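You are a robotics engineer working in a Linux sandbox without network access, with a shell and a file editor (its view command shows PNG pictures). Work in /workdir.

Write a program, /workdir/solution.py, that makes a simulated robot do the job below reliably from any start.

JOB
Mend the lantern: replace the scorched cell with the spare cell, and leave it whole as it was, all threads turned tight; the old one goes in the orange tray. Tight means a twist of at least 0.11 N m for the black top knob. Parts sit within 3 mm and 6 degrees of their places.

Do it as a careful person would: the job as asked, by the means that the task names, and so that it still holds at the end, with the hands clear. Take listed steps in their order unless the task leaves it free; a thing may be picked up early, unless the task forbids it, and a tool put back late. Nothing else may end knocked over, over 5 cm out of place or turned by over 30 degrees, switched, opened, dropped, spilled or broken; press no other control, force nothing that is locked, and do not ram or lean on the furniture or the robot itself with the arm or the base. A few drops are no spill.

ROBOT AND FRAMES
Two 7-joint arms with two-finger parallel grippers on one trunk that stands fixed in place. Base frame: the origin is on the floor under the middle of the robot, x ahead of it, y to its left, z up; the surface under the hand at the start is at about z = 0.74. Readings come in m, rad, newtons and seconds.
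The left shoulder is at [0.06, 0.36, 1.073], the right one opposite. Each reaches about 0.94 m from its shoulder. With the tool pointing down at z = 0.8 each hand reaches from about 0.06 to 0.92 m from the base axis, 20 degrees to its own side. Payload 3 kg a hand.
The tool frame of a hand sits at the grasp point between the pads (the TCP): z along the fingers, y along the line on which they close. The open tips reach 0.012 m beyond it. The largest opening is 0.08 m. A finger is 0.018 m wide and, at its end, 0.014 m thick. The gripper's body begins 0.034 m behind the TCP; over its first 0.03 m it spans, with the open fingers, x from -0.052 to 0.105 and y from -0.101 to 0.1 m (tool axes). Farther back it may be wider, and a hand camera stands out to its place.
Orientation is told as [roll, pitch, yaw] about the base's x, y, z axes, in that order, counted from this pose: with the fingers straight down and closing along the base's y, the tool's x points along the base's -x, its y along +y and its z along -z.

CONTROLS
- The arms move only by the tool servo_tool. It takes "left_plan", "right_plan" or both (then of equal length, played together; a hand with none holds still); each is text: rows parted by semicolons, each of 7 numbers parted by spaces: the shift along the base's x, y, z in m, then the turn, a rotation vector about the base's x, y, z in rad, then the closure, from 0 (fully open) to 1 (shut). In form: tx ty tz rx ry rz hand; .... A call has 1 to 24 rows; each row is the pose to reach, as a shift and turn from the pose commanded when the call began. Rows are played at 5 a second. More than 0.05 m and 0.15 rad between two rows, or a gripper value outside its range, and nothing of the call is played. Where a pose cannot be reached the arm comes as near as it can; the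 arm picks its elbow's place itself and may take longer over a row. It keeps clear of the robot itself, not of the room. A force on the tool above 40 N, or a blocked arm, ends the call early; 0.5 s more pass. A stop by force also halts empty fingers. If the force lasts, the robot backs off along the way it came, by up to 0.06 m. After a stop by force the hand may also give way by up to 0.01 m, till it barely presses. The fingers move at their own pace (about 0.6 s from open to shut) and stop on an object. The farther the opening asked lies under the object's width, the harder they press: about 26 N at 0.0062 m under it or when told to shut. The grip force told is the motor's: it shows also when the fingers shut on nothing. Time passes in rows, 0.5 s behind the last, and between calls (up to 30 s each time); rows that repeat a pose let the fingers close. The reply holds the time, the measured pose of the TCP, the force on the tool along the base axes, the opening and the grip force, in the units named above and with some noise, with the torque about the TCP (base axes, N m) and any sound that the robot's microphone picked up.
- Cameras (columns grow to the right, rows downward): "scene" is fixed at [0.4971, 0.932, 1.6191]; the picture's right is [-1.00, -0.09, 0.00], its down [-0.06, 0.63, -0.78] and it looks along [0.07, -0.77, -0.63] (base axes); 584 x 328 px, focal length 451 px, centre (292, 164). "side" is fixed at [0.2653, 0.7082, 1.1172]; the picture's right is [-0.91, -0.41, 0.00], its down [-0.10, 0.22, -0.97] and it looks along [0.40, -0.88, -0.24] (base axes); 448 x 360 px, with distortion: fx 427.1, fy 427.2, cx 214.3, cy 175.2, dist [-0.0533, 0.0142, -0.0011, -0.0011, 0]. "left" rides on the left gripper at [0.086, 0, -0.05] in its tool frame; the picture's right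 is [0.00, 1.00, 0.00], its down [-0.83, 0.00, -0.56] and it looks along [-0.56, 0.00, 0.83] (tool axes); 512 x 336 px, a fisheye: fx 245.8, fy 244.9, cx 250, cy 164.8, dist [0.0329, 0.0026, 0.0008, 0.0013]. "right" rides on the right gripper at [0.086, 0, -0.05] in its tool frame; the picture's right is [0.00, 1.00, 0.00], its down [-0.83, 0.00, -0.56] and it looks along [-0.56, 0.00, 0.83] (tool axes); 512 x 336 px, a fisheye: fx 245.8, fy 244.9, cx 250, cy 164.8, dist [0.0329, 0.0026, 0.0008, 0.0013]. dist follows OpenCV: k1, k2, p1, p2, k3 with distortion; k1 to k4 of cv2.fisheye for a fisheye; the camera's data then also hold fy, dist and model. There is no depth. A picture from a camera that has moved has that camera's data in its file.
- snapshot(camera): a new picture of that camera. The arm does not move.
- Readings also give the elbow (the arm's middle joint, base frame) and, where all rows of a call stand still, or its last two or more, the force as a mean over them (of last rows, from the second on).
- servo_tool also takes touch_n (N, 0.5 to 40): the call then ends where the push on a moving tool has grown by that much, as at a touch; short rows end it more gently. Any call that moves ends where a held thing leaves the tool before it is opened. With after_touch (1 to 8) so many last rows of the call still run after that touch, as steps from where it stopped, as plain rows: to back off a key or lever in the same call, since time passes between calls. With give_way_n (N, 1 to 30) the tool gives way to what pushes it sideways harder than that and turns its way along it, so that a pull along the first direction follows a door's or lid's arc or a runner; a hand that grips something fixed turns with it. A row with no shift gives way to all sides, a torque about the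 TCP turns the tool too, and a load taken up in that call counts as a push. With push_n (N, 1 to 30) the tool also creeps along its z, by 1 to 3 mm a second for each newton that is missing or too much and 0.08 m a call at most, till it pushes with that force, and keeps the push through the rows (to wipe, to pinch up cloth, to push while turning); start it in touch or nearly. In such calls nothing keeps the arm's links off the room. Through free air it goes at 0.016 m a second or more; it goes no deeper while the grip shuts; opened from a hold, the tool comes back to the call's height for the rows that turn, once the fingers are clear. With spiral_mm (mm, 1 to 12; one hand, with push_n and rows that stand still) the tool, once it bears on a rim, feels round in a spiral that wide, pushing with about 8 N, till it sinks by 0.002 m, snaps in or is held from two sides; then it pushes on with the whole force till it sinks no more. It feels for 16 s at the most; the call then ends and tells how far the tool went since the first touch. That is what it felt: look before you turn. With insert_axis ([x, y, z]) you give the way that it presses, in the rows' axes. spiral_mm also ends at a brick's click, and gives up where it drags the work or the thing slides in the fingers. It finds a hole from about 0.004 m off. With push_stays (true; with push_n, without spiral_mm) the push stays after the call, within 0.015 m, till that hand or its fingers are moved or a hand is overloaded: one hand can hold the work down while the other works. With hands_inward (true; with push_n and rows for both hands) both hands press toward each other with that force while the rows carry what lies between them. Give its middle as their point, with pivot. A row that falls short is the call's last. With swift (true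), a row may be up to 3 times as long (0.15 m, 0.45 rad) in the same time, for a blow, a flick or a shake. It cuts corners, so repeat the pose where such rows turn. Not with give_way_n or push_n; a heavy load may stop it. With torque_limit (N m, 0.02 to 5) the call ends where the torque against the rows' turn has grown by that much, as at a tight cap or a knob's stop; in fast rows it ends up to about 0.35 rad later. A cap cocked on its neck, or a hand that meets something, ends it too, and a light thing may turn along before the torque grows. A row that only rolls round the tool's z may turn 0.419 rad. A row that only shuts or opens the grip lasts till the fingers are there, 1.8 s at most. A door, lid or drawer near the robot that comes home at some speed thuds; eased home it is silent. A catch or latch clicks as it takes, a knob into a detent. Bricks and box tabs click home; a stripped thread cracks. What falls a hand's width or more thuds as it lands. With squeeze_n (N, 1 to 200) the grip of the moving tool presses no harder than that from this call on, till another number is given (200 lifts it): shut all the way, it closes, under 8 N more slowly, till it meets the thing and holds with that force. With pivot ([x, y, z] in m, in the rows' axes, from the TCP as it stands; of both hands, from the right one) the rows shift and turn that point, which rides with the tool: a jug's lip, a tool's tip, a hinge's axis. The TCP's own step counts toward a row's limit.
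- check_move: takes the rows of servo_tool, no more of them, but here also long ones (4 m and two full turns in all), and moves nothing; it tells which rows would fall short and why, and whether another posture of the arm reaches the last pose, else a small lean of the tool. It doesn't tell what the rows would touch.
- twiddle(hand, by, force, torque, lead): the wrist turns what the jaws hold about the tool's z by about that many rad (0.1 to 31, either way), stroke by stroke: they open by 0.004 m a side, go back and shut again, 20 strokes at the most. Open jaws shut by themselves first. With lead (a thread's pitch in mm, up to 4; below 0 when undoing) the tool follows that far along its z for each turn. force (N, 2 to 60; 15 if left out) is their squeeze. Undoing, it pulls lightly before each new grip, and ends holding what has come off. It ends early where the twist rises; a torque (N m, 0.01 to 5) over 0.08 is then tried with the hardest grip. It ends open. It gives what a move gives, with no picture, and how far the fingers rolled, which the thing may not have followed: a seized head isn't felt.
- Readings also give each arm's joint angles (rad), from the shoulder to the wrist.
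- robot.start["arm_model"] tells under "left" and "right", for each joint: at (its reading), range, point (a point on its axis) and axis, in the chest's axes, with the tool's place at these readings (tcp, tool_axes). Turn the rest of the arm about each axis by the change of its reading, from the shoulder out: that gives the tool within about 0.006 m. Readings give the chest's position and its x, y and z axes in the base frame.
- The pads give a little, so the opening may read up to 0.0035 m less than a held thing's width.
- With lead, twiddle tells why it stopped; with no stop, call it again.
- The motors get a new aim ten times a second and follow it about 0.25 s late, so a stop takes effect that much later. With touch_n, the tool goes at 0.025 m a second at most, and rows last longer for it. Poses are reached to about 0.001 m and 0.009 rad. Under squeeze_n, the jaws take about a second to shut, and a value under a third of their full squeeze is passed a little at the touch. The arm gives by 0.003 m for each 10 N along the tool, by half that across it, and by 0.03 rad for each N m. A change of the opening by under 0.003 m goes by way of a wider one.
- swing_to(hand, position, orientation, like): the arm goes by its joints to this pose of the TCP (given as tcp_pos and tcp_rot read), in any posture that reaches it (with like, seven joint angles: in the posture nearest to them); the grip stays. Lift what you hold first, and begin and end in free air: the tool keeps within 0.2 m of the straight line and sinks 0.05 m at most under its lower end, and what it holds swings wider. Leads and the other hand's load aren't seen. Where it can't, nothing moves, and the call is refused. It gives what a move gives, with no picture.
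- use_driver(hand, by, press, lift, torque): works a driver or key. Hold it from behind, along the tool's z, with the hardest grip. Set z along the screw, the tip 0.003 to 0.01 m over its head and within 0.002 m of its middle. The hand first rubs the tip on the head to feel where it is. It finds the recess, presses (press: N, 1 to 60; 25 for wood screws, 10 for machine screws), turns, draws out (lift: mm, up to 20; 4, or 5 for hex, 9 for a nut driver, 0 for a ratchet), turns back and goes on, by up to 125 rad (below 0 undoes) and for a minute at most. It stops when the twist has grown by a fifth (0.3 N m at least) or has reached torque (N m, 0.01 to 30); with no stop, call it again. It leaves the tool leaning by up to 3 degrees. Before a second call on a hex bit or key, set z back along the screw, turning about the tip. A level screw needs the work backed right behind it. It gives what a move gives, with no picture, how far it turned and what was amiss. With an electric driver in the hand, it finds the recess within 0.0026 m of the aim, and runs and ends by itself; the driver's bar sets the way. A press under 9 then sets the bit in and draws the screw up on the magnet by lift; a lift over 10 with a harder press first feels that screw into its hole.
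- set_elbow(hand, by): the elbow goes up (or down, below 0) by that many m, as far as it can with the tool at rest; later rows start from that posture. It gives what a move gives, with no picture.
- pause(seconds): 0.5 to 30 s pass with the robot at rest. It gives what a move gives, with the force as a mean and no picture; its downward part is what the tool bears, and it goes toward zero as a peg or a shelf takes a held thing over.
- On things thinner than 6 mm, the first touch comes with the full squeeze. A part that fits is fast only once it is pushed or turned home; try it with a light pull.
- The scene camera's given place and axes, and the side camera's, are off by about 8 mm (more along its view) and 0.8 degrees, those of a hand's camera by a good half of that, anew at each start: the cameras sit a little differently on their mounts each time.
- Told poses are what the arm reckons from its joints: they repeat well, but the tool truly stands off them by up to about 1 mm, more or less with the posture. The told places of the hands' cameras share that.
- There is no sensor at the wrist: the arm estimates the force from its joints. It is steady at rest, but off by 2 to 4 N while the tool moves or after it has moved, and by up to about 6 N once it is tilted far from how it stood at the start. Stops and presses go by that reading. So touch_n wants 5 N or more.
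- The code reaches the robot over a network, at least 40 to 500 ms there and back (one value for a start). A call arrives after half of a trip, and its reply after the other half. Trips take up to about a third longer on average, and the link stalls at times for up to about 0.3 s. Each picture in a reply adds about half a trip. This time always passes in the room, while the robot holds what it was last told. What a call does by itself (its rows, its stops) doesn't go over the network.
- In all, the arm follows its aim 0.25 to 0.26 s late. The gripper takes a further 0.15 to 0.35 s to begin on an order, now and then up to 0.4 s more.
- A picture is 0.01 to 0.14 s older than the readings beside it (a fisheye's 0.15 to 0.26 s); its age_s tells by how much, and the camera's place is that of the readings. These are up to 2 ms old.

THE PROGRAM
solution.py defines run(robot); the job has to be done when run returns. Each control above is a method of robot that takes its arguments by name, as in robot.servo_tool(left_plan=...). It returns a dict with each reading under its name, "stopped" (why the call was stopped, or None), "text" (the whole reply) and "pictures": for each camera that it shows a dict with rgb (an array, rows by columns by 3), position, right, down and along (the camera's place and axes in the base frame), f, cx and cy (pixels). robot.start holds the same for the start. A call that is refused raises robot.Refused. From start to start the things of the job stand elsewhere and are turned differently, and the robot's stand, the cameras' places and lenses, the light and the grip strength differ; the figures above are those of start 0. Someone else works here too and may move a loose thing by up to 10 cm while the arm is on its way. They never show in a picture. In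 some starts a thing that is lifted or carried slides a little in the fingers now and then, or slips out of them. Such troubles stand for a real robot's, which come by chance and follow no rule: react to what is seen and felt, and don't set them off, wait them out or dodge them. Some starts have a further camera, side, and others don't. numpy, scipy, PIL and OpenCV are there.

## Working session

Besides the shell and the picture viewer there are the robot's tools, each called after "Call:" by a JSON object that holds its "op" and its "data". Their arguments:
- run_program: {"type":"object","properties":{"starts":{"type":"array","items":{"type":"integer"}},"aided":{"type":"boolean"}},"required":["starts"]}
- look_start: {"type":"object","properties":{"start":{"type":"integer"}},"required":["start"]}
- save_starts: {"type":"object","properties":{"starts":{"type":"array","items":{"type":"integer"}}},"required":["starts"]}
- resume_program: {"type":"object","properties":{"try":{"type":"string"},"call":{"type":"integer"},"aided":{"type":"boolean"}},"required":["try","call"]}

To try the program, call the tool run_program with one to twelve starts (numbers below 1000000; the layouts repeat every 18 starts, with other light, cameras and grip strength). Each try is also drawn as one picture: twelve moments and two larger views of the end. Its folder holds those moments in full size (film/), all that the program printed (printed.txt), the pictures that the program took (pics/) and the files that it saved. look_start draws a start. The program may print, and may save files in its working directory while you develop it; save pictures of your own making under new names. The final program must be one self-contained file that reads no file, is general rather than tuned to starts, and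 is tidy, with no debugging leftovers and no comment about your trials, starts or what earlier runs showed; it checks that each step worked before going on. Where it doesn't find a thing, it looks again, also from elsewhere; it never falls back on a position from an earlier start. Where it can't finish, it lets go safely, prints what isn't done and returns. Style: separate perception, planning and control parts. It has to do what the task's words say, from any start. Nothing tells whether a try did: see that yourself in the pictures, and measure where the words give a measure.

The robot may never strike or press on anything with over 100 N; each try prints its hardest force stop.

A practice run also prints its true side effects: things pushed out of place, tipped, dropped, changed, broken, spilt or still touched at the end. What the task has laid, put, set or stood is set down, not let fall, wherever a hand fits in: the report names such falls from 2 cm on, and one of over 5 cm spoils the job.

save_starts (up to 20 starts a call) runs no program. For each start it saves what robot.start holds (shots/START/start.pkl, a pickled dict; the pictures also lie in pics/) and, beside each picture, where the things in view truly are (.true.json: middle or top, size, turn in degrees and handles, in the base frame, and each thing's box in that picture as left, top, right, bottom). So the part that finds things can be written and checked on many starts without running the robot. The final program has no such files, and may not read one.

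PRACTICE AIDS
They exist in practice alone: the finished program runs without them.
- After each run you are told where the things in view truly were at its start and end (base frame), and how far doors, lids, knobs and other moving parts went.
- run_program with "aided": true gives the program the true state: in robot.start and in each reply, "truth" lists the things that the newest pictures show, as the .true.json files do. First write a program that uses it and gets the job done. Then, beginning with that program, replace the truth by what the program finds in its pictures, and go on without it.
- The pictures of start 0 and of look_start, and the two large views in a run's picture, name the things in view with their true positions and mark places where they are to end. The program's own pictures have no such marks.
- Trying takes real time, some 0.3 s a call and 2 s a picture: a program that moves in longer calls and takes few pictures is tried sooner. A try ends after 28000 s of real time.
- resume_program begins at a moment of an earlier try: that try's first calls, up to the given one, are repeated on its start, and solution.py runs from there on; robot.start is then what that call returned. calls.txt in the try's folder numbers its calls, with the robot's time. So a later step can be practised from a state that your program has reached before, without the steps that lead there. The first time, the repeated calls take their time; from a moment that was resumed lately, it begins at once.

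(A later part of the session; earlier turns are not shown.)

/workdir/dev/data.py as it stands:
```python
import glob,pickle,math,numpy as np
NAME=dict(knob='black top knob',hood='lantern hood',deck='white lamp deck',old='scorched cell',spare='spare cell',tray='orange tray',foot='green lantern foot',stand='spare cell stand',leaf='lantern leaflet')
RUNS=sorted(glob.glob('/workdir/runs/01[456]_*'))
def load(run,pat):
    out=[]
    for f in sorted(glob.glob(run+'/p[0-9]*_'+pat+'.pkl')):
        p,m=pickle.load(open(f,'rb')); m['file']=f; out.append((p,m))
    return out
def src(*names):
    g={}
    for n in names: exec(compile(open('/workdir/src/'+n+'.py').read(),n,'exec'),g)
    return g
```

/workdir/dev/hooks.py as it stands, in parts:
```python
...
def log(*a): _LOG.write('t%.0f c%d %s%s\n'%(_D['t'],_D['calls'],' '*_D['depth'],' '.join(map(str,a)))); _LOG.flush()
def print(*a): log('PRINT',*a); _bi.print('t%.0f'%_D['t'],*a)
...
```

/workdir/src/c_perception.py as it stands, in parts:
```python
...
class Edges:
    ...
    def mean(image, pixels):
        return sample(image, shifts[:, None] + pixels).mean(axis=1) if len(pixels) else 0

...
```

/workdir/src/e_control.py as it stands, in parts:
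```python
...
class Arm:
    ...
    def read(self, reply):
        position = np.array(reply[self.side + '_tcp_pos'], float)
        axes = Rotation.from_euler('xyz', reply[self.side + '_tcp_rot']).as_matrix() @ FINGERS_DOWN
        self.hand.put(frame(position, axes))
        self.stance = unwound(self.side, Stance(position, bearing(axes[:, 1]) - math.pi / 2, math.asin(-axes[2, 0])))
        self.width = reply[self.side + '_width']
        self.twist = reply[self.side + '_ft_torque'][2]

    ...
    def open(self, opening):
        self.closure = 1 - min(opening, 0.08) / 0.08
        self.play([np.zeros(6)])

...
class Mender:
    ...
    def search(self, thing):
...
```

```bash
cd /workdir && for d in runs/018_start* runs/021_start*; do echo -n "$d: "; grep -m1 -o 'rel[0-9]*' $d/log.txt | tr '\n' ' '; grep -o 'rel[0-9]*' $d/log.txt | tail -1 | tr '\n' ' '; grep -o 'undone[^ ]*' $d/log.txt | tail -4 | head -1; done; ls runs/021_start3; cat runs/021_start3/printed.txt; awk '/screw_on/{f=1} /tighten/{f=0} f' runs/021_start3/log.txt | cut -c1-170 | head -70
```

```text
runs/018_start0: undone-1.19
runs/018_start15: undone0.34
runs/018_start4: undone0.24
runs/018_start5: undone0.18
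runs/018_start6: undone0.31
runs/018_start9: undone0.25
runs/021_start1: rel0 rel132 undone0.08
runs/021_start10: rel0 rel73 undone-0.25
runs/021_start11: rel0 rel68 undone-0.08
runs/021_start12: rel0 rel72 undone0.02
runs/021_start13: rel0 rel161 undone0.09
runs/021_start14: rel0 rel136 undone-0.08
runs/021_start16: rel0 rel148 undone0.45
runs/021_start17: rel0 rel143 undone-0.14
runs/021_start2: rel0 rel130 undone0.24
runs/021_start3: rel0 rel62 undone-0.06
runs/021_start7: rel0 rel85 undone0.07
runs/021_start8: rel0 rel145 undone0.27
calls.txt
film
film.png
log.txt
map.pkl
p001_v.pkl
p002_v.pkl
p003_v.pkl
p004_v.pkl
p005_v.pkl
p006_v.pkl
p007_v.pkl
p008_v.pkl
p009_v.pkl
p010_v.pkl
p011_v.pkl
p012_v.pkl
p013_v.pkl
p014_v.pkl
p015_v.pkl
p016_v.pkl
p017_v.pkl
p018_v.pkl
p019_v.pkl
p020_v.pkl
p021_v.pkl
p022_v.pkl
p023_v.pkl
p024_v.pkl
p025_v.pkl
p026_v.pkl
p027_v.pkl
p028_v.pkl
p029_v.pkl
p030_v.pkl
p031_v.pkl
p032_v.pkl
p033_v.pkl
p034_v.pkl
p035_v.pkl
p036_v.pkl
p037_v.pkl
p038_v.pkl
p039_v.pkl
p040_v.pkl
p041_v.pkl
p042_v.pkl
p043_v.pkl
p044_v.pkl
p045_v.pkl
p046_v.pkl
p047_v.pkl
p048_v.pkl
p049_v.pkl
p050_v.pkl
p051_v.pkl
p052_v.pkl
p053_v.pkl
p054_v.pkl
p055_v.pkl
p056_v.pkl
p057_v.pkl
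p058_v.pkl
p059_v.pkl
p060_v.pkl
p061_v.pkl
p062_v.pkl
p063_v.pkl
p064_v.pkl
p065_v.pkl
p066_v.pkl
p067_v.pkl
p068_v.pkl
p069_v.pkl
p070_v.pkl
p071_v.pkl
p072_v.pkl
p073_v.pkl
p074_v.pkl
p075_v.pkl
p076_v.pkl
p077_v.pkl
p078_v.pkl
p079_v.pkl
p080_v.pkl
p081_v.pkl
p082_v.pkl
p083_v.pkl
p084_v.pkl
p085_v.pkl
p086_v.pkl
p087_v.pkl
p088_v.pkl
p089_v.pkl
p090_v.pkl
p091_v.pkl
p092_v.pkl
p093_v.pkl
p094_v.pkl
p095_v.pkl
p096_v.pkl
p097_v.pkl
p098_v.pkl
p099_v.pkl
p100_v.pkl
p101_v.pkl
p102_v.pkl
p103_v.pkl
p104_v.pkl
p105_v.pkl
p106_v.pkl
p107_v.pkl
p108_v.pkl
p109_v.pkl
p110_v.pkl
p111_v.pkl
p112_v.pkl
p113_v.pkl
p114_v.pkl
p115_v.pkl
p116_v.pkl
p117_v.pkl
p118_v.pkl
p119_v.pkl
p120_v.pkl
p121_v.pkl
p122_v.pkl
p123_v.pkl
p124_v.pkl
p125_v.pkl
p126_v.pkl
p127_v.pkl
p128_v.pkl
p129_v.pkl
p130_v.pkl
p131_v.pkl
p132_v.pkl
p133_v.pkl
p134_v.pkl
p135_v.pkl
p136_v.pkl
p137_v.pkl
p138_v.pkl
p139_v.pkl
pics
printed.txt
solution.py
t787 The knob is tight: it took about 0.13 N m.
t829 The lantern is mended.
t555 c358 screw_on
t555 c358  insert knob 0.0062
t555 c358   pick knob
t559 c360    approach [21: S(0.6997 -0.3413 0.7570 y2 l0)] 0.9050 -> S(0.6997 -0.3413 0.7570 y2 l0) S(0.6998 -0.3411 0.9166 y2 l-0) cpu0.0
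t559 c361      look p084 right S(0.6998 -0.3411 0.9166 y2 l-0)
t559 c361    check knob -> True knob[0.3 -1.1 -0.1] old[1.3 -1. -5. ] tilt90/90 tray[2. -1.] foot[1.3 -0.3] y-0/-137 cpu0.3
t572 c365    lower 0.8070 -> False S(0.7005 -0.3407 0.8066 y2 l-0) cpu0.0
t572 c366      look p085 right S(0.7005 -0.3407 0.8066 y2 l-0)
t572 c366    check knob -> True knob[0.1 -0.9 -0.2] old[1.3 -1. -5. ] tilt90/90 tray[2. -1.] foot[1.3 -0.3] y-0/-137 cpu0.2
t581 c371    lower 0.7570 -> False S(0.7002 -0.3411 0.7569 y2 l-0) cpu0.0
t584 c373    grip knob -> None w0.0282 cpu0.0
t585 c375      look p086 right S(0.7002 -0.3413 0.7968 y2 l-0)
t585 c375      fit_held True [ 0.2 -0.4 -0.6] lean-0.2
t585 c375    check None -> True knob*[-0.2 -0.6 0.4] old[1.3 -1. -5. ] tilt90/90 tray[2. -1.] foot[1.3 -0.3] y-0/-137 cpu0.1
t590 c377   approach [1: S(0.7100 -0.1696 0.8952 y90 l-0)] 0.7800 -> S(0.7100 -0.1696 0.8952 y90 l-0) S(0.7098 -0.1693 0.9053 y90 l-0) cpu0.0
t590 c378     look p087 right S(0.7098 -0.1693 0.9053 y90 l-0)
t590 c378     fit_held True [0.2 0.5 0.5] lean-0.2
t590 c378   check lantern -> True knob*[-0.4 -1. -0.6] old[0.1 0.3 -4.9] tilt90/90 tray[1. 0.] foot[0.1 -0.7] y-0/-137 cpu0.6
t594 c380   lower 0.8955 -> False S(0.7096 -0.1690 0.8959 y90 l-0) cpu0.0
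t594 c381     look p088 right S(0.7096 -0.1690 0.8959 y90 l-0)
t594 c381     fit_held True [ 0.4  0.  -0.2] lean-0.3
t594 c381   check lantern -> True knob*[-0.6 -1.1 0.1] old[0.1 2.4 -4.9] tilt90/90 tray[1. 3.] foot[0.2 -0.5] y2/-137 cpu0.6
t599 c386     look p089 right S(0.7091 -0.1695 0.8953 y90 l-0)
t599 c386     fit_held True [ 0.3 -0.2 -0.1] lean-0.3
t599 c386   check lantern -> True knob*[0.1 -0.9 -0.3] old[0.5 2.4 -4.9] tilt90/90 tray[2. 3.] foot[0.6 -0.9] y2/-137 cpu0.6
t602 c388     ! stopped in row 5 (right hand): the force on the tool changed by as muc [] [0.7089, -0.1696, 0.8866] [-1.3, 1.5, 0.3]
t602 c388   lower 0.8722 -> True S(0.7089 -0.1696 0.8866 y90 l-0) cpu0.0
t606 c391    look p090 right S(0.7093 -0.1690 0.8863 y-82 l-1)
t606 c391  watch_lantern -> -0.0776 undone35.72 Tz-0.05 F[0.6, 2.1, 0.3] rel302 old[0.5 2.4 -4.9] tilt90/90 tray[2. 3.] foot[0.9 -1.9] y0/-139 cpu0.4
t611 c393    look p091 right S(0.7094 -0.1689 0.8858 y173 l-0)
t611 c393  watch_lantern -> -0.0012 undone35.72 Tz-0.05 F[0.5, -0.7, 0.2] rel302 old[0.5 2.4 -4.9] tilt90/90 tray[2. 3.] foot[0.7 -1.7] y-0/-139 cpu0.3
t614 c395  grip knob -> None w0.0278 cpu0.0
t618 c398    look p092 right S(0.7103 -0.1698 0.8865 y-51 l-0)
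t618 c398  watch_lantern -> 0.0028 undone31.82 Tz-0.05 F[-0.2, -0.4, 0.3] rel77 old[0.5 2.4 -4.9] tilt90/90 tray[2. 3.] foot[1.1 -0.9] y0/-139 cpu0.3
t622 c400    look p093 right S(0.7106 -0.1701 0.8864 y173 l-0)
t622 c400  watch_lantern -> -0.0005 undone31.82 Tz-0.15 F[0.9, 1.1, 0.2] rel77 old[0.5 2.4 -4.9] tilt90/90 tray[2. 3.] foot[0.6 -0.7] y0/-139 cpu0.3
t627 c405  grip knob -> None w0.0282 cpu0.0
t632 c408    look p094 right S(0.7100 -0.1704 0.8854 y-51 l0)
t632 c408  watch_lantern -> -0.0525 undone27.97 Tz-0.01 F[-0.9, 2.0, -1.1] rel217 old[0.5 2.4 -4.9] tilt90/90 tray[2. 3.] foot[0.8 -1. ] y0/-142 cpu0.3
t636 c410    look p095 right S(0.7107 -0.1702 0.8860 y173 l0)
t636 c410  watch_lantern -> -0.0004 undone27.97 Tz0.06 F[0.3, 3.0, 0.8] rel217 old[0.5 2.4 -4.9] tilt90/90 tray[2. 3.] foot[0.6 -1. ] y0/-142 cpu0.3
t640 c414  grip knob -> None w0.0278 cpu0.0
t645 c417    look p096 right S(0.7111 -0.1707 0.8852 y-50 l0)
t645 c417  watch_lantern -> 0.0135 undone24.06 Tz-0.08 F[0.6, -1.2, 0.2] rel353 old[0.5 2.4 -4.9] tilt90/90 tray[2. 3.] foot[0.4 -0.6] y-0/-141 cpu0.3
t648 c419    look p097 right S(0.7113 -0.1711 0.8857 y173 l-0)
t648 c419  watch_lantern -> -0.0014 undone24.06 Tz-0.09 F[-0.2, 1.5, -0.6] rel353 old[0.5 2.4 -4.9] tilt90/90 tray[2. 3.] foot[0.2 -0.9] y-0/-141 cpu0.3
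t652 c421  grip knob -> None w0.0278 cpu0.0
t656 c424    look p098 right S(0.7119 -0.1721 0.8844 y-51 l-0)
t656 c424  watch_lantern -> 0.0127 undone20.15 Tz-0.02 F[0.9, 2.2, -2.2] rel129 old[0.5 2.4 -4.9] tilt90/90 tray[2. 3.] foot[0.2 -1.2] y0/-141 cpu0.3
t660 c426    look p099 right S(0.7116 -0.1719 0.8846 y173 l0)
t660 c426  watch_lantern -> -0.0016 undone20.15 Tz-0.06 F[0.8, 0.7, 1.0] rel129 old[0.5 2.4 -4.9] tilt90/90 tray[2. 3.] foot[-0. -1.5] y0/-141 cpu0.3
t662 c428  grip knob -> None w0.0282 cpu0.0
t669 c431    look p100 right S(0.7123 -0.1724 0.8824 y-51 l0)
t669 c431  watch_lantern -> 0.0260 undone16.22 Tz-0.07 F[1.0, -0.7, 1.3] rel264 old[0.5 2.4 -4.9] tilt90/90 tray[2. 3.] foot[1. -1.4] y-0/-139 cpu0.3
t672 c433    look p101 right S(0.7123 -0.1729 0.8829 y173 l-0)
t672 c433  watch_lantern -> 0.0005 undone16.22 Tz0.00 F[-0.6, 0.4, 1.9] rel264 old[0.5 2.4 -4.9] tilt90/90 tray[2. 3.] foot[0.9 -1.4] y-0/-139 cpu0.3
t678 c438  grip knob -> None w0.0275 cpu0.0
t682 c441    look p102 right S(0.7136 -0.1765 0.8832 y-51 l0)
t682 c441  watch_lantern -> -0.0035 undone12.32 Tz-0.19 F[0.1, 0.0, 0.4] rel42 old[0.5 2.4 -4.9] tilt90/90 tray[2. 3.] foot[0.4 -1.5] y1/-140 cpu0.3
t686 c443    look p103 right S(0.7141 -0.1765 0.8833 y173 l-0)
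t686 c443  watch_lantern -> -0.0011 undone12.33 Tz-0.04 F[-0.8, 0.7, -0.9] rel42 old[0.5 2.4 -4.9] tilt90/90 tray[2. 3.] foot[0.4 -1.4] y1/-140 cpu0.3
t689 c445  grip knob -> None w0.0282 cpu0.0
t694 c448    look p104 right S(0.7133 -0.1772 0.8820 y-51 l0)
t694 c448  watch_lantern -> -0.0232 undone8.45 Tz-0.02 F[-0.7, 0.3, 0.6] rel179 old[0.5 2.4 -4.9] tilt90/90 tray[2. 3.] foot[0.3 -1.5] y0/-141 cpu0.3
t697 c450    look p105 right S(0.7132 -0.1769 0.8824 y172 l0)
t697 c450  watch_lantern -> -0.0007 undone8.45 Tz0.00 F[1.6, 0.2, -0.8] rel179 old[0.5 2.4 -4.9] tilt90/90 tray[2. 3.] foot[0.2 -1.9] y0/-141 cpu0.3
t703 c455  grip knob -> None w0.0275 cpu0.0
t708 c458    look p106 right S(0.7140 -0.1788 0.8817 y-51 l0)
t708 c458  watch_lantern -> -0.0493 undone4.60 Tz0.01 F[0.8, -0.7, -0.6] rel318 old[0.5 2.4 -4.9] tilt90/90 tray[2. 3.] foot[0.1 -1.3] y0/-144 cpu0.3
t712 c460    look p107 right S(0.7138 -0.1788 0.8820 y172 l-0)
```

```bash
cd /workdir && cat > dev/t13.py <<'EOF'
import re,sys,pickle,numpy as np,glob
allp=[]
for d in sys.argv[1:]:
    L=open(d+'/log.txt').read().split('\n')
    i0=max(i for i,l in enumerate(L) if 'insert knob' in l)
    # last look before first watch_lantern
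    iw=next(i for i in range(i0,len(L)) if 'watch_lantern' in L[i])
    looks=[int(re.search(r'look p(\d+)',l)[1]) for l in L[i0:iw] if 'look p' in l]
    meta=pickle.load(open(d+'/p%03d_v.pkl'%looks[-2],'rb'))[1]
    k,f=meta['all']['black top knob'],meta['all']['green lantern foot']
    rel=(k['yaw']-f['yaw'])%360; rel0=rel; tot=0; pts=[]; mode=''; und0=None
    for l in L[iw:]:
        if ' tighten' in l: mode='t'
        if 'straighten' in l: break
        m=re.search(r'watch_lantern -> (\S+) undone(\S+) Tz(\S+) F\[.*?, .*?, (.*?)\] rel(\d+)',l)
        if not m: continue
        r=float(m[5]); step=(rel-r+20)%360-20; tot+=step; rel=r
        if mode=='t' and float(m[4])>3.5: pts.append((tot,float(m[3]),float(m[1]),float(m[2])))
    p=np.array(pts); off=p[:7,1].mean()
    print(d,'engage rel',rel0,'total %.0f'%tot,'(6.15 turns = 2214) model undone %.2f'%p[-1,3],' '.join('%.0f:%.2f%s'%(a-2214,t-off,'*' if g<-.04 else '') for a,t,g,u in p[7:]))
    allp+=[(a-2214,t-off,g) for a,t,g,u in p]
a=np.array(allp)
for lo in range(-130,30,10):
    s=a[(a[:,0]>=lo)&(a[:,0]<lo+10)]
    if len(s): print(lo,len(s),'mean %.3f sd %.3f'%(s[:,1].mean(),s[:,1].std()),'drag %.2f'%(s[:,2]<-.04).mean())
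EOF
python dev/t13.py runs/021_start*
```

```text
runs/021_start1 engage rel 178.0 total 2206 (6.15 turns = 2214) model undone 0.08 -63:-0.05 -54:0.05 -45:0.02 -37:0.05 -28:0.16 -22:0.09 -15:0.47 -9:0.28* -8:0.15* -8:0.19*
runs/021_start10 engage rel 121.0 total 2208 (6.15 turns = 2214) model undone -0.25 -61:-0.00 -52:0.10 -44:0.03 -37:0.22 -28:0.07 -21:0.25 -15:0.25 -8:0.12 -7:0.25* -6:0.22* -6:0.20 -6:0.27* -6:0.25*
runs/021_start11 engage rel 108.0 total 2200 (6.15 turns = 2214) model undone -0.08 -65:0.01 -56:0.10 -49:-0.07 -41:-0.14 -32:-0.01 -24:0.20 -23:0.20 -21:0.18 -19:0.32* -14:0.29*
runs/021_start12 engage rel 117.0 total 2205 (6.15 turns = 2214) model undone 0.02 -56:-0.08 -48:0.09 -39:-0.02 -36:0.19* -29:-0.01 -26:0.16 -22:-0.07 -15:0.22 -11:0.08* -9:0.29*
runs/021_start13 engage rel 206.0 total 2205 (6.15 turns = 2214) model undone 0.09 -59:-0.02 -51:-0.10 -43:0.03 -34:0.17 -28:0.07* -20:-0.05 -16:0.27 -10:0.32 -10:-0.03* -9:0.12*
runs/021_start14 engage rel 181.0 total 2205 (6.15 turns = 2214) model undone -0.08 -63:-0.01 -54:0.00 -47:0.02 -39:0.15 -37:-0.01* -29:0.19 -22:0.12 -20:0.09 -15:0.25 -11:0.15* -9:0.05*
runs/021_start16 engage rel 189.0 total 2201 (6.15 turns = 2214) model undone 0.45 -50:0.06 -42:-0.02 -36:0.21 -27:0.33 -21:0.20 -15:0.33* -13:0.58*
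runs/021_start17 engage rel 183.0 total 2200 (6.15 turns = 2214) model undone -0.14 -65:0.03 -56:0.07 -48:-0.10 -40:0.07 -32:0.10 -25:0.02 -20:0.13 -20:0.05 -16:0.06 -15:0.33* -14:0.25*
runs/021_start2 engage rel 175.0 total 2205 (6.15 turns = 2214) model undone -0.13 -68:-0.13 -60:0.05 -51:0.06 -43:0.15 -39:0.05* -32:0.29 -25:0.24 -18:0.27 -12:0.28 -9:0.19*
runs/021_start3 engage rel 112.0 total 2210 (6.15 turns = 2214) model undone -0.06 -61:-0.01 -53:-0.03 -44:-0.00 -39:0.07* -38:0.05* -29:0.16 -23:0.25 -19:0.23 -13:0.30 -11:0.09* -4:0.44 -3:0.01* -4:-0.02*
runs/021_start7 engage rel 124.0 total 2199 (6.15 turns = 2214) model undone 0.07 -72:-0.06 -64:0.15 -55:0.24 -46:0.10 -38:0.10 -30:0.23 -22:0.33 -20:0.19* -15:0.39*
runs/021_start8 engage rel 183.0 total 2198 (6.15 turns = 2214) model undone 0.27 -65:0.03 -56:0.05 -48:0.03 -39:-0.03 -32:0.08 -23:0.09 -21:0.12* -16:0.25*
-130 9 mean -0.058 sd 0.084 drag 0.00
-120 13 mean 0.002 sd 0.089 drag 0.00
-110 13 mean -0.009 sd 0.050 drag 0.00
-100 16 mean -0.003 sd 0.092 drag 0.00
-90 13 mean 0.009 sd 0.048 drag 0.00
-80 14 mean 0.015 sd 0.072 drag 0.00
-70 14 mean 0.003 sd 0.068 drag 0.00
-60 14 mean 0.037 sd 0.082 drag 0.00
-50 14 mean 0.014 sd 0.076 drag 0.00
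-40 18 mean 0.095 sd 0.089 drag 0.28
-30 23 mean 0.155 sd 0.099 drag 0.09
-20 26 mean 0.233 sd 0.135 drag 0.46
-10 18 mean 0.182 sd 0.122 drag 0.78
```

```bash
cd /workdir && grep -n -B22 -A40 'no way there' runs/021_start11/log.txt | cut -c1-230; echo; grep -n -B6 -A3 'check hood -> False' runs/021_start2/log.txt runs/021_start10/log.txt | cut -c1-250
```

```text
188-t518 c280     fit_held True [-0.3  0.5  0.2] lean34.9
189-t518 c280   check lantern -> True knob[-1.6 1.7 -0.2] hood[-0.3 -0.2 -0.3] deck[-1.1 0.6 0.2] old[-0.9 2.7 -4.4] tilt90/90 spare*[-0.8 0.6 -0.3] tilt17/18 tray[1. 1.] foot[0.2 -0. ] y1/-88 cpu0.4
190-t523 c282   lower 0.8409 -> False S(0.6156 -0.0323 0.8397 y3 l34) cpu0.0
191-t523 c283     look p067 right S(0.6156 -0.0323 0.8397 y3 l34)
192-t523 c283     fit_held True [ 0.4 -0.4 -0.6] lean34.8
193-t523 c283   check lantern -> True knob[-1.9 1.5 -0.2] hood[-0.3 -0.2 -0.3] old[-1.6 2.8 -4.5] tilt90/90 spare*[-1.2 0.3 0.4] tray[0. 1.] foot[-0.4 -0. ] y1/-88 cpu0.4
194-t529 c288     look p068 right S(0.6553 -0.0305 0.8402 y3 l35)
195-t529 c288     fit_held True [-0.1  0.1  0. ] lean34.7
196-t529 c288   check lantern -> True knob[-1.9 1.5 -0.2] hood[-0.3 -0.2 -0.3] old[-0.6 3.3 -4.4] tilt90/90 spare*[-1.1 -0.1 -0. ] tray[1. 2.] foot[-0.2 0.2] y0/-88 cpu0.6
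197-t535 c290     ! stopped in row 14 (right hand): the force on the tool changed by as mu [] [0.6552, -0.0308, 0.805] [0.8, 1.0, 2.2]
198-t535 c290   lower 0.7966 -> True S(0.6552 -0.0308 0.8050 y3 l35) cpu0.0
199-t539 c293    look p069 right S(0.6552 -0.0305 0.8546 y2 l34)
200-t539 c293  check spare cell -> True knob[-1.9 1.5 -0.2] hood[-0.3 -0.2 -0.3] old[-1.5 2.8 -4.5] tilt90/90 tray[0. 2.] foot[-0.6 0. ] y1/-88 cpu0.6
201-t539 c293 put_in lamp deck
202-t539 c293  insert lamp deck
203-t539 c293   pick lamp deck
204-t544 c295    approach [21: S(0.4799 -0.0404 0.7640 y37 l0)] 0.9050 -> S(0.4799 -0.0404 0.7640 y37 l0) S(0.4798 -0.0405 0.9172 y37 l0) cpu0.0
205-t544 c296      look p070 right S(0.4798 -0.0405 0.9172 y37 l0)
206-t544 c296    check lamp deck -> True knob[-1.6 0.6 -0.1] hood[-0. -0.9 -0.2] deck[-0.6 -0.3 0.2] old[-1.5 2.8 -4.5] tilt90/90 tray[0. 2.] foot[0.3 -0.8] y1/-88 cpu0.3
207-t559 c300    lower 0.8141 -> False S(0.4802 -0.0409 0.8139 y37 l-0) cpu0.0
208-t559 c301      look p071 right S(0.4802 -0.0409 0.8139 y37 l-0)
209-t559 c301    check lamp deck -> False knob[-2.2 0.9 -0.1] hood[-0. -0.9 -0.2] deck[-0.5 -0.1 0.1] old[-1.5 2.8 -4.5] tilt90/90 tray[0. 2.] foot[0.3 -0.8] y1/-88 cpu0.6
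210:t559 c301 PRINT Trouble: the right arm has no way there.
211-t559 c301 put_in lamp deck
212-t559 c301  insert lamp deck
213-t559 c301   clear_way lamp deck
214-t559 c301    pick hood
215-t564 c303     approach [21: S(0.5210 0.0991 0.8349 y45 l0)] 0.9050 -> S(0.5210 0.0991 0.8349 y45 l0) S(0.5208 0.0994 0.9157 y45 l0) cpu0.0
216-t564 c304       look p072 right S(0.5208 0.0994 0.9157 y45 l0)
217-t564 c304     check hood -> True knob[-2.2 0.9 -0.1] hood[0.1 -0.2 -0.2] deck[-0.3 0.3 0.3] old[-1.5 2.8 -4.5] tilt90/90 tray[0. 2.] foot[0.6 -0.5] y1/-88 cpu0.4
218-t572 c307     lower 0.8849 -> False S(0.5211 0.0996 0.8844 y45 l0) cpu0.0
219-t572 c308       look p073 right S(0.5211 0.0996 0.8844 y45 l0)
220-t572 c308     check hood -> True knob[-2.2 0.9 -0.1] hood[0. -0. -0.4] deck[-0.4 0.4 0.3] old[-1.5 2.8 -4.5] tilt90/90 tray[0. 2.] foot[0.4 -0.4] y1/-88 cpu0.4
221-t582 c313     lower 0.8347 -> False S(0.5207 0.1007 0.8347 y45 l-0) cpu0.0
222-t586 c315     grip hood -> None w0.0515 cpu0.0
223-t587 c317       look p074 right S(0.5211 0.0999 0.8753 y45 l0)
224-t587 c317       fit_held True [ 0.4 -0.1 -0.3] lean0.3
225-t587 c317     check None -> True knob[-2.2 0.9 -0.1] hood*[-0.9 0.4 -0.7] deck[-0.3 0.4 0.3] old[-1.5 2.8 -4.5] tilt90/90 tray[0. 2.] foot[0.2 -0.3] y1/-88 cpu0.3
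226-t587 c317    park hood right
227-t591 c319     approach [314: S(0.6000 0.1204 0.8353 y42 l0)] 0.7800 -> S(0.6000 0.1204 0.8353 y42 l0) S(0.6000 0.1201 0.8756 y42 l0) cpu0.0
228-t591 c320       look p075 right S(0.6000 0.1201 0.8756 y42 l0)
229-t591 c320       fit_held True [0.3 0.1 0.5] lean0.2
230-t591 c320     check None -> True knob[-2.2 0.9 -0.1] hood*[-0.4 0.5 -1. ] deck[-0.3 0.4 0.3] old[-1.5 2.8 -4.5] tilt90/90 tray[0. 2.] foot[-0.3 -0.2] y1/-88 cpu0.3
231-t598 c322       ! stopped in row 17 (right hand): the force on the tool changed by as mu [] [0.6005, 0.1209, 0.8351] [0.7, 0.8, 2.1]
232-t598 c322     lower 0.8278 -> True S(0.6005 0.1209 0.8351 y41 l0) cpu0.0
233-t602 c325       look p076 right S(0.6004 0.1204 0.8854 y41 l0)
234-t602 c325     check hood -> True knob[-2.2 0.9 -0.1] hood[-0.1 0.2 -0.7] deck[-0.3 0.4 0.3] old[-0.9 0.5 -4.4] tilt90/90 tray[1. -1.] foot[0.1 -0.2] y1/-88 cpu0.4
235-t602 c325   pick lamp deck
236-t607 c327    approach [21: S(0.4727 0.0344 0.7641 y44 l0)] 0.9050 -> S(0.4727 0.0344 0.7641 y44 l0) S(0.4724 0.0354 0.9157 y43 l-0) cpu0.0
237-t607 c328      look p077 right S(0.4724 0.0354 0.9157 y43 l-0)
238-t607 c328    check lamp deck -> True knob[-1.8 0.9 -0.1] hood[-0.9 -0.9 -0.4] deck[-0.5 -0.3 0.2] old[-0.9 0.5 -4.4] tilt90/90 tray[1. -1.] foot[0.1 -0.8] y1/-88 cpu0.3
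239-t621 c332    lower 0.8140 -> False S(0.4726 0.0329 0.8151 y43 l-0) cpu0.0
240-t621 c333      look p078 right S(0.4726 0.0329 0.8151 y43 l-0)
241-t621 c333    check lamp deck -> True knob[-1.8 0.9 -0.1] hood[-0.9 -0.9 -0.4] deck[-0.4 0.2 0.3] old[-0.9 0.5 -4.4] tilt90/90 tray[1. -1.] foot[-0.5 -0.2] y-0/-88 cpu0.3
242-t628 c335    lower 0.7641 -> False S(0.4726 0.0344 0.7647 y43 l-0) cpu0.0
243-t632 c337    grip lamp deck -> None w0.0202 cpu0.0
244-t633 c339      look p079 right S(0.4725 0.0341 0.8041 y44 l0)
245-t633 c339      fit_held True [-0.2  0.3  0.3] lean0.3
246-t633 c339    check None -> True knob[-1.8 0.9 -0.1] hood[-0.9 -0.9 -0.4] deck*[-0.4 0.5 0.3] old[-0.9 0.5 -4.4] tilt90/90 tray[1. -1.] foot[-0. -0.2] y1/-88 cpu0.3
247-t639 c341   approach [2: S(0.6744 -0.0291 0.9028 y-43 l0)] 0.7800 -> S(0.6744 -0.0291 0.9028 y-43 l0) S(0.6745 -0.0289 0.9125 y-43 l1) cpu0.0
248-t639 c342     look p080 right S(0.6745 -0.0289 0.9125 y-43 l1)
249-t639 c342     fit_held True [ 0.2 -0.2 -0.1] lean0.3
250-t639 c342   check lantern -> True knob[-2.1 2.5 -0.1] hood[-0.9 -0.9 -0.4] deck*[-0.2 0. -0.2] old[1.7 0.7 -4.4] tilt90/90 tray[3. -1.] foot[0.5 -0.1] y-0/-88 cpu0.7

runs/021_start2/log.txt-234-t464 c326  check lamp deck -> True knob[-0.2 0.4 -0.1] hood[-0.1 -0.1 -0.1] old[-1.3 1.1 -3.9] tilt90/90 tray[1. -1.] foot[0.6 0.8] y1/-121 cpu0.4
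runs/021_start2/log.txt-235-t464 c326 put_in hood
runs/021_start2/log.txt-236-t464 c326  insert hood
runs/021_start2/log.txt-237-t464 c326   pick hood
runs/021_start2/log.txt-238-t466 c328    approach [21: S(0.5199 -0.2001 0.8350 y19 l0)] 0.9050 -> S(0.5199 -0.2001 0.8350 y19 l0) S(0.5201 -0.2003 0.9161 y19 l0) cpu0.0
runs/021_start2/log.txt-239-t466 c329      look p079 right S(0.5201 -0.2003 0.9161 y19 l0)
runs/021_start2/log.txt:240:t466 c329    check hood -> False knob[-1.9 0.6 -0.1] hood[2.1 0.5 -0.2] old[-1.3 1.1 -3.9] tilt90/90 foot[-0.7 1.8] y1/-121 cpu0.8
runs/021_start2/log.txt-241-t469 c331    approach [21: S(0.4481 -0.1825 0.8350 y25 l0)] 0.9050 -> S(0.4481 -0.1825 0.8350 y25 l0) S(0.4478 -0.1824 0.9163 y25 l-0) cpu0.0
runs/021_start2/log.txt-242-t469 c332      look p080 right S(0.4478 -0.1824 0.9163 y25 l-0)
runs/021_start2/log.txt:243:t469 c332    check hood -> False knob[-1.9 0.6 -0.1] hood[0.8 0.8 -0.3] old[-1.3 1.1 -3.9] tilt90/90 foot[-0.7 1.8] y1/-121 cpu0.3
runs/021_start2/log.txt-244-t472 c334    approach [21: S(0.4268 -0.1772 0.8349 y26 l0)] 0.9050 -> S(0.4268 -0.1772 0.8349 y26 l0) S(0.4271 -0.1774 0.9161 y26 l-0) cpu0.0
runs/021_start2/log.txt-245-t472 c335      look p081 right S(0.4271 -0.1774 0.9161 y26 l-0)
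runs/021_start2/log.txt-246-t472 c335    check hood -> True knob[-1.9 0.6 -0.1] hood[0.6 0.7 -0.3] old[-1.3 1.1 -3.9] tilt90/90 foot[-0.7 1.8] y1/-121 cpu0.2
--
runs/021_start10/log.txt-220-t516 c312  check lamp deck -> True knob[0.5 -1.7 -0.1] hood[0.  0.3 -0.5] old[-0.3 3.2 -4.4] tilt90/90 tray[1. 2.] foot[0. -0.1] y0/-102 cpu0.5
runs/021_start10/log.txt-221-t516 c312 put_in hood
runs/021_start10/log.txt-222-t516 c312  insert hood
runs/021_start10/log.txt-223-t516 c312   pick hood
runs/021_start10/log.txt-224-t520 c314    approach [21: S(0.5400 -0.3807 0.8346 y-2 l0)] 0.9050 -> S(0.5400 -0.3807 0.8346 y-2 l0) S(0.5408 -0.3808 0.9151 y-2 l-0) cpu0.0
runs/021_start10/log.txt-225-t520 c315      look p070 right S(0.5408 -0.3808 0.9151 y-2 l-0)
runs/021_start10/log.txt:226:t520 c315    check hood -> False knob[-0.9 -1.1 -0.1] hood[-0.3 0.4 -0.2] old[-0.3 3.2 -4.4] tilt90/90 foot[0.1 0.5] y0/-102 cpu0.9
runs/021_start10/log.txt-227-t524 c317    approach [21: S(0.4807 -0.3656 0.8349 y-1 l0)] 0.9050 -> S(0.4807 -0.3656 0.8349 y-1 l0) S(0.4805 -0.3653 0.9169 y-1 l0) cpu0.0
runs/021_start10/log.txt-228-t524 c318      look p071 right S(0.4805 -0.3653 0.9169 y-1 l0)
runs/021_start10/log.txt-229-t524 c318    check hood -> True knob[-1.3 -1.2 -0.1] hood[-0.  0.6 -0.6] old[-0.3 3.2 -4.4] tilt90/90 foot[-0.1 0.3] y0/-102 cpu0.3
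```

```bash
cd /workdir && cat dev/scene.py; grep -n -B14 -A8 'slipped' runs/021_start7/log.txt runs/021_start16/log.txt| cut -c1-230
```

```text
import sys; sys.path.insert(0,'/workdir/dev')
from data import *
import cv2,os
G=src(*[n for n in('a_geometry','b_models','c_perception','d_planning') if os.path.exists('/workdir/src/%s.py'%n)]); globals().update({k:v for k,v in G.items() if not k.startswith('__')})
def mkview(p,m,mount=np.zeros(6)):
    h=Thing('hand',gripper_solids(m['width'])); h.put(frame(m['pos'],m['axes']))
    return View(p,h,mount)
H=dict(knob=.02,hood=.11,deck=.034,old=.065,spare=.065)
def truth_scene(m,identified=True):
    A=m['all']; S=Scene()
    f=A[NAME['foot']]; y=math.radians(f['yaw']); p=np.array(f['centre'])+.026*heading(y); p[2]=TABLE
    S.foot.put(frame(p,turned(y)))
    if identified:
        S.cells=S.cells_in(SLOTS[:2],good_cell_solids); S.old.seat=S.spare.seat=SLOTS[2]; S.seat(S.old)
    for k in H:
        a=A.get(NAME[k]); t=getattr(S,k)
        if a is None or (k=='old' and not identified): continue
        if a.get('tilt',0)>4: t.forget(); continue
        p=np.array(a['centre'])-H[k]/2*UP
        if t.seat is not None and np.linalg.norm(p-carry(S.foot.pose,t.seat))<.0025: S.seat(t)
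        else:
            if abs(p[2]-TABLE)<.0015: p[2]=TABLE
            t.put(frame(p))
    a=A.get(NAME['tray'])
    if a: S.tray.put(frame([*a['centre'][:2],TABLE],turned(math.radians(a['yaw']))))
    return S
COL=np.array([[0,140,0],[255,255,255],[128,128,128],[40,40,40],[160,0,255],[255,0,0],[120,70,60],[255,128,0],[160,150,120],[0,200,255],[0,0,160]],np.uint8)
def overlay(v,things,scale=2):
    g=np.stack(np.meshgrid((np.arange(512*scale)+.5)/scale-.5,(np.arange(336*scale)+.5)/scale-.5),-1).reshape(-1,2)
    L=v.cast(things,g)[1].reshape(336*scale,512*scale)
    im=cv2.resize((255*np.clip(v.rgb/255,0,1)**.7).astype(np.uint8),None,fx=scale,fy=scale,interpolation=cv2.INTER_CUBIC)
    e=(L!=np.roll(L,1,0))|(L!=np.roll(L,1,1)); im[e]=[255,255,0]
    return im
def save(name,ims,cols):
    h,w=ims[0].shape[:2]; M=np.zeros((-(-len(ims)//cols)*h,cols*w,3),np.uint8)
    for k,i in enumerate(ims): M[k//cols*h:k//cols*h+h,k%cols*w:k%cols*w+w]=i
    cv2.imwrite('/workdir/v/'+name,M[...,::-1])
M6=pickle.load(open('/workdir/dev/mounts6.pkl','rb'))
def get_map(r):
    S=truth_scene(load(r,'calib4')[0][1],False)
    return TableMap([mkview(p,m,M6[r]) for p,m in load(r,'survey*')+load(r,'calib*')],S.things),S
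def replay(run,n):
    """view and scene as they were when picture n was taken"""
    p,m=pickle.load(open('/workdir/runs/%s/p%03d_v.pkl'%(run,n),'rb'))
    v=mkview(p,m,np.zeros(6) if m['mount'] is None else m['mount']); S=Scene()
    if m['seat'] is not None:
        S.old.seat=S.spare.seat=m['seat']; S.cells=S.cells_in([s for s in SLOTS if np.linalg.norm(s-m['seat'])>.001],good_cell_solids)
    for k in('foot','tray','knob','hood','deck','old','spare'):
        pose,par=m['state'][k]; t=getattr(S,k)
        if pose is None:
            if not(par=='lantern' and not S.foot.known): t.forget()
        else: t.put(pose,{None:None,'lantern':S.foot,'tray':S.tray,'hand':v.hand}[par])
    return v,S,m
runs/021_start7/log.txt-98-t249 c152  pick hood
runs/021_start7/log.txt-99-t253 c154   approach [21: S(0.7516 -0.1250 0.8491 y19 l0)] 0.9050 -> S(0.7516 -0.1250 0.8491 y19 l0) S(0.7519 -0.1251 0.9159 y19 l-0) cpu0.0
runs/021_start7/log.txt-100-t253 c155     look p040 right S(0.7519 -0.1251 0.9159 y19 l-0)
runs/021_start7/log.txt-101-t253 c155   check hood -> True knob[-1.3 -0.1 -0.2] spare[-0.4 -0.5 0.5] tray[-1. 2.] foot[-1.6 -0.3] y-0/-105 cpu0.6
runs/021_start7/log.txt-102-t260 c158   lower 0.8987 -> False S(0.7516 -0.1252 0.8987 y19 l0) cpu0.0
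runs/021_start7/log.txt-103-t260 c159     look p041 right S(0.7516 -0.1252 0.8987 y19 l0)
runs/021_start7/log.txt-104-t260 c159   check hood -> True knob[-1.3 -0.1 -0.2] spare[-0.3 -0.2 0.5] tray[-0. 2.] foot[-1.5 0.1] y-0/-105 cpu0.6
runs/021_start7/log.txt-105-t266 c161   lower 0.8486 -> False S(0.7522 -0.1251 0.8477 y19 l-0) cpu0.0
runs/021_start7/log.txt-106-t273 c166   grip hood -> None w0.0515 cpu0.0
runs/021_start7/log.txt-107-t277 c169     look p042 right S(0.7512 -0.1251 0.9832 y19 l0)
runs/021_start7/log.txt-108-t277 c169     fit_held True [ 0.2 -0.2 -0.4] lean0.5
runs/021_start7/log.txt-109-t277 c169   check None -> True knob[-1.3 -0.1 -0.2] hood*[-0.5 -0.2 -0. ] spare[-0.3 -0.5 0.5] tray[-1. 1.] foot[-1.2 -0.1] y-0/-105 cpu0.4
runs/021_start7/log.txt-110-t277 c169  park hood right
runs/021_start7/log.txt-111-t284 c171     ! stopped in row 14 (right hand): the held thing left the tool; the comm [] [0.6196, 0.0994, 0.8745] [-1.1, 0.0, 0.0]
runs/021_start7/log.txt:112:t284 c171 PRINT Trouble: the hood has slipped out of the fingers.
runs/021_start7/log.txt-113-t285 c172 take_off hood
runs/021_start7/log.txt-114-t285 c172  search hood
runs/021_start7/log.txt-115-t288 c175     look p043 right S(0.5902 0.0755 0.9524 y39 l-8)
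runs/021_start7/log.txt-116-t288 c175  search hood -> None knob[-1.3 -0.1 -0.2] hood[-1.3 -0.2 -0.3] spare[-0.3 -0.5 0.5] tray[-1. -0.] foot[-1.  0.6] y0/-105 cpu1.4
runs/021_start7/log.txt-117-t288 c175 take_off lamp deck
runs/021_start7/log.txt-118-t288 c175  pick lamp deck
runs/021_start7/log.txt-119-t293 c177   approach [21: S(0.7522 -0.1245 0.8431 y19 l0)] 0.9050 -> S(0.7522 -0.1245 0.8431 y19 l0) S(0.7522 -0.1252 0.9158 y19 l-0) cpu0.0
runs/021_start7/log.txt-120-t293 c178     look p044 right S(0.7522 -0.1252 0.9158 y19 l-0)
--
runs/021_start7/log.txt-221-t508 c298  insert hood
runs/021_start7/log.txt-222-t508 c298   pick hood
runs/021_start7/log.txt-223-t513 c300    approach [21: S(0.6295 0.0843 0.8349 y38 l0)] 0.9050 -> S(0.6295 0.0843 0.8349 y38 l0) S(0.6286 0.0845 0.9159 y38 l-0) cpu0.0
runs/021_start7/log.txt-224-t513 c301      look p069 right S(0.6286 0.0845 0.9159 y38 l-0)
runs/021_start7/log.txt-225-t513 c301    check hood -> True knob[-1.2 0.6 -0.1] hood[-0.7 0. -0.2] old[-1.5 0.6 -4.5] tilt90/90 tray[0. -1.] foot[-1.1 0.6] y0/-105 cpu0.3
runs/021_start7/log.txt-226-t521 c304    lower 0.8849 -> False S(0.6306 0.0856 0.8852 y38 l-0) cpu0.0
runs/021_start7/log.txt-227-t521 c305      look p070 right S(0.6306 0.0856 0.8852 y38 l-0)
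runs/021_start7/log.txt-228-t521 c305    check hood -> True knob[-1.2 0.6 -0.1] hood[-0.6 0. -0.4] old[-1.6 1.1 -4.5] tilt90/90 tray[0. -0.] foot[-1.1 0.6] y0/-105 cpu0.3
runs/021_start7/log.txt-229-t530 c310    lower 0.8347 -> False S(0.6300 0.0854 0.8351 y38 l0) cpu0.0
runs/021_start7/log.txt-230-t537 c315    grip hood -> None w0.0518 cpu0.0
runs/021_start7/log.txt-231-t539 c317      look p071 right S(0.6303 0.0845 0.8747 y38 l-0)
runs/021_start7/log.txt-232-t539 c317      fit_held True [-0.   0.1 -0.4] lean-0.1
runs/021_start7/log.txt-233-t539 c317    check None -> True knob[-1.2 0.6 -0.1] hood*[-0.8 0.7 0.3] old[-1.6 1.1 -4.5] tilt90/90 tray[0. -0.] foot[-1.1 0.6] y0/-105 cpu0.2
runs/021_start7/log.txt-234-t542 c319     ! stopped in row 7 (right hand): the held thing left the tool; the comma [] [0.6404, 0.0674, 0.9735] [-0.2, -1.0, 0.3]
runs/021_start7/log.txt:235:t542 c319 PRINT Trouble: the hood has slipped out of the fingers.
runs/021_start7/log.txt-236-t543 c320 put_in hood
runs/021_start7/log.txt-237-t543 c320  search hood
runs/021_start7/log.txt-238-t545 c323     look p072 right S(0.6093 0.0451 0.9627 y36 l-9)
runs/021_start7/log.txt-239-t545 c323  search hood -> None knob[-0.6 1.6 -0.1] hood[-1.1 0.6 -0.2] old[-2.1 1. -4.5] tilt90/90 tray[-0. -0.] foot[-0.8 0.9] y-0/-105 cpu1.5
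runs/021_start7/log.txt-240-t545 c323  insert hood
runs/021_start7/log.txt-241-t545 c323   pick hood
runs/021_start7/log.txt-242-t550 c325    approach [21: S(0.6209 0.0876 0.8349 y39 l0)] 0.9050 -> S(0.6209 0.0876 0.8349 y39 l0) S(0.6202 0.0880 0.9163 y39 l-0) cpu0.0
runs/021_start7/log.txt-243-t550 c326      look p073 right S(0.6202 0.0880 0.9163 y39 l-0)
--
runs/021_start16/log.txt-170-t327 c245  lower 0.7619 -> True S(0.8140 -0.0268 0.7685 y184 l-41) cpu0.0
runs/021_start16/log.txt-171-t330 c248    look p058 right S(0.8141 -0.0269 0.8184 y184 l-41)
runs/021_start16/log.txt-172-t330 c248  check scorched cell -> True knob[-0.4 1.8 -0.2] hood[-0.1 1. -0.5] old[-0.7 0.9 -3.8] tilt90/90 spare[-0.1 -1.2 0.4] tray[0. 0.] foot[0.1 -0.4] y-0/-62 cpu0.3
runs/021_start16/log.txt-173-t330 c248 put_in spare cell
runs/021_start16/log.txt-174-t330 c248  insert spare cell
runs/021_start16/log.txt-175-t330 c248   pick spare cell
runs/021_start16/log.txt-176-t338 c251    approach [39: S(0.6929 -0.1494 0.7909 y3 l35)] 0.9050 -> S(0.6929 -0.1494 0.7909 y3 l35) S(0.6927 -0.1491 0.9189 y4 l17) cpu0.0
runs/021_start16/log.txt-177-t338 c252      look p059 right S(0.6927 -0.1491 0.9189 y4 l17)
runs/021_start16/log.txt-178-t338 c252    check spare cell -> True knob[-0.4 1.8 -0.2] hood[-0.1 1. -0.5] old[-0.9 2.9 -5.2] tilt90/90 spare[-0.6 0.7 0.4] tray[0. 2.] foot[0.1 1.2] y-0/-62 cpu0.4
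runs/021_start16/log.txt-179-t349 c256    lower 0.8409 -> False S(0.6921 -0.1476 0.8408 y3 l35) cpu0.0
runs/021_start16/log.txt-180-t349 c257      look p060 right S(0.6921 -0.1476 0.8408 y3 l35)
runs/021_start16/log.txt-181-t349 c257    check spare cell -> True knob[-0.4 1.8 -0.2] hood[-0.1 1. -0.5] old[2.3 3.3 -4.5] tilt90/90 spare[1. 0.5 0.6] tray[3. 3.] foot[0.1 1.2] y-0/-62 cpu0.3
runs/021_start16/log.txt-182-t357 c262    lower 0.7911 -> False S(0.6940 -0.1481 0.7913 y4 l35) cpu0.0
runs/021_start16/log.txt-183-t359 c264    grip spare cell -> None w0.0174 cpu0.0
runs/021_start16/log.txt:184:t360 c265 PRINT Trouble: the spare cell has slipped out of the fingers.
runs/021_start16/log.txt-185-t361 c266 put_in spare cell
runs/021_start16/log.txt-186-t361 c266  search spare cell
runs/021_start16/log.txt-187-t364 c269     look p061 right S(0.6570 -0.1599 0.9523 y18 l-8)
runs/021_start16/log.txt-188-t364 c269  search spare cell -> None knob[-0.4 3.7 -0.2] hood[0.1 0.9 -0.3] deck[0.7 1. 0.3] old[2.3 3.3 -4.5] tilt90/90 spare[-0.2 0.5 0.5] tray[3. 3.] foot[-0.2 0.6] y0/-62 cpu0.7
runs/021_start16/log.txt-189-t364 c269  insert spare cell
runs/021_start16/log.txt-190-t364 c269   pick spare cell
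runs/021_start16/log.txt-191-t367 c271    approach [39: S(0.6908 -0.1487 0.7910 y3 l35)] 0.9050 -> S(0.6908 -0.1487 0.7910 y3 l35) S(0.6914 -0.1482 0.9180 y3 l17) cpu0.0
runs/021_start16/log.txt-192-t367 c272      look p062 right S(0.6914 -0.1482 0.9180 y3 l17)
```

```bash
cd /workdir && ls runs/021_start7/film; cat topng.py; python - <<'EOF'
import pickle,cv2,numpy as np,glob
ims=[]
for n in (3,5,43,69,72,73):
    p,m=pickle.load(open('runs/021_start7/p%03d_v.pkl'%n,'rb'))
    ims.append((255*(p['rgb']/255.)**.7).astype(np.uint8))
M=np.vstack([np.hstack(ims[:3]),np.hstack(ims[3:])])
cv2.imwrite('v/hood7.png',M[...,::-1])
print(m['all']['lantern hood'], m['all']['white lamp deck'])
EOF
```

```text
00_0s.png
01_38s.png
02_77s.png
03_113s.png
04_165s.png
05_229s.png
06_285s.png
07_391s.png
08_537s.png
09_665s.png
10_779s.png
11_891s.png
import sys,pickle,cv2,numpy as np,glob
# out cols scale pkl...
out,cols,scale=sys.argv[1],int(sys.argv[2]),float(sys.argv[3]); fs=[f for a in sys.argv[4:] for f in sorted(glob.glob(a))]
ims=[cv2.resize(pickle.load(open(f,'rb'))[0]['rgb'][...,::-1],None,fx=scale,fy=scale,interpolation=cv2.INTER_CUBIC if scale>1 else cv2.INTER_AREA) for f in fs]
h,w=ims[0].shape[:2]; rows=(len(ims)+cols-1)//cols; M=np.zeros((rows*h,cols*w,3),np.uint8)
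for k,i in enumerate(ims):
    M[k//cols*h:k//cols*h+i.shape[0],k%cols*w:k%cols*w+i.shape[1]]=i
    cv2.putText(M,fs[k].split('/')[-2][4:]+' '+fs[k].split('/')[-1][:-4],(k%cols*w+30,k//cols*h+14),0,0.45,(0,255,255),1)
cv2.imwrite(out,M)
{'name': 'lantern hood', 'centre': [0.622, 0.087, 0.795], 'size': [0.064, 0.064, 0.11], 'yaw': -75.0, 'tilt': 0, 'foot_top_z': [0.74, 0.85]} {'name': 'white lamp deck', 'centre': [0.753, -0.125, 0.836], 'size': [0.054, 0.051, 0.034], 'yaw': -104.0, 'tilt': 0, 'foot_top_z': [0.819, 0.853]}
```

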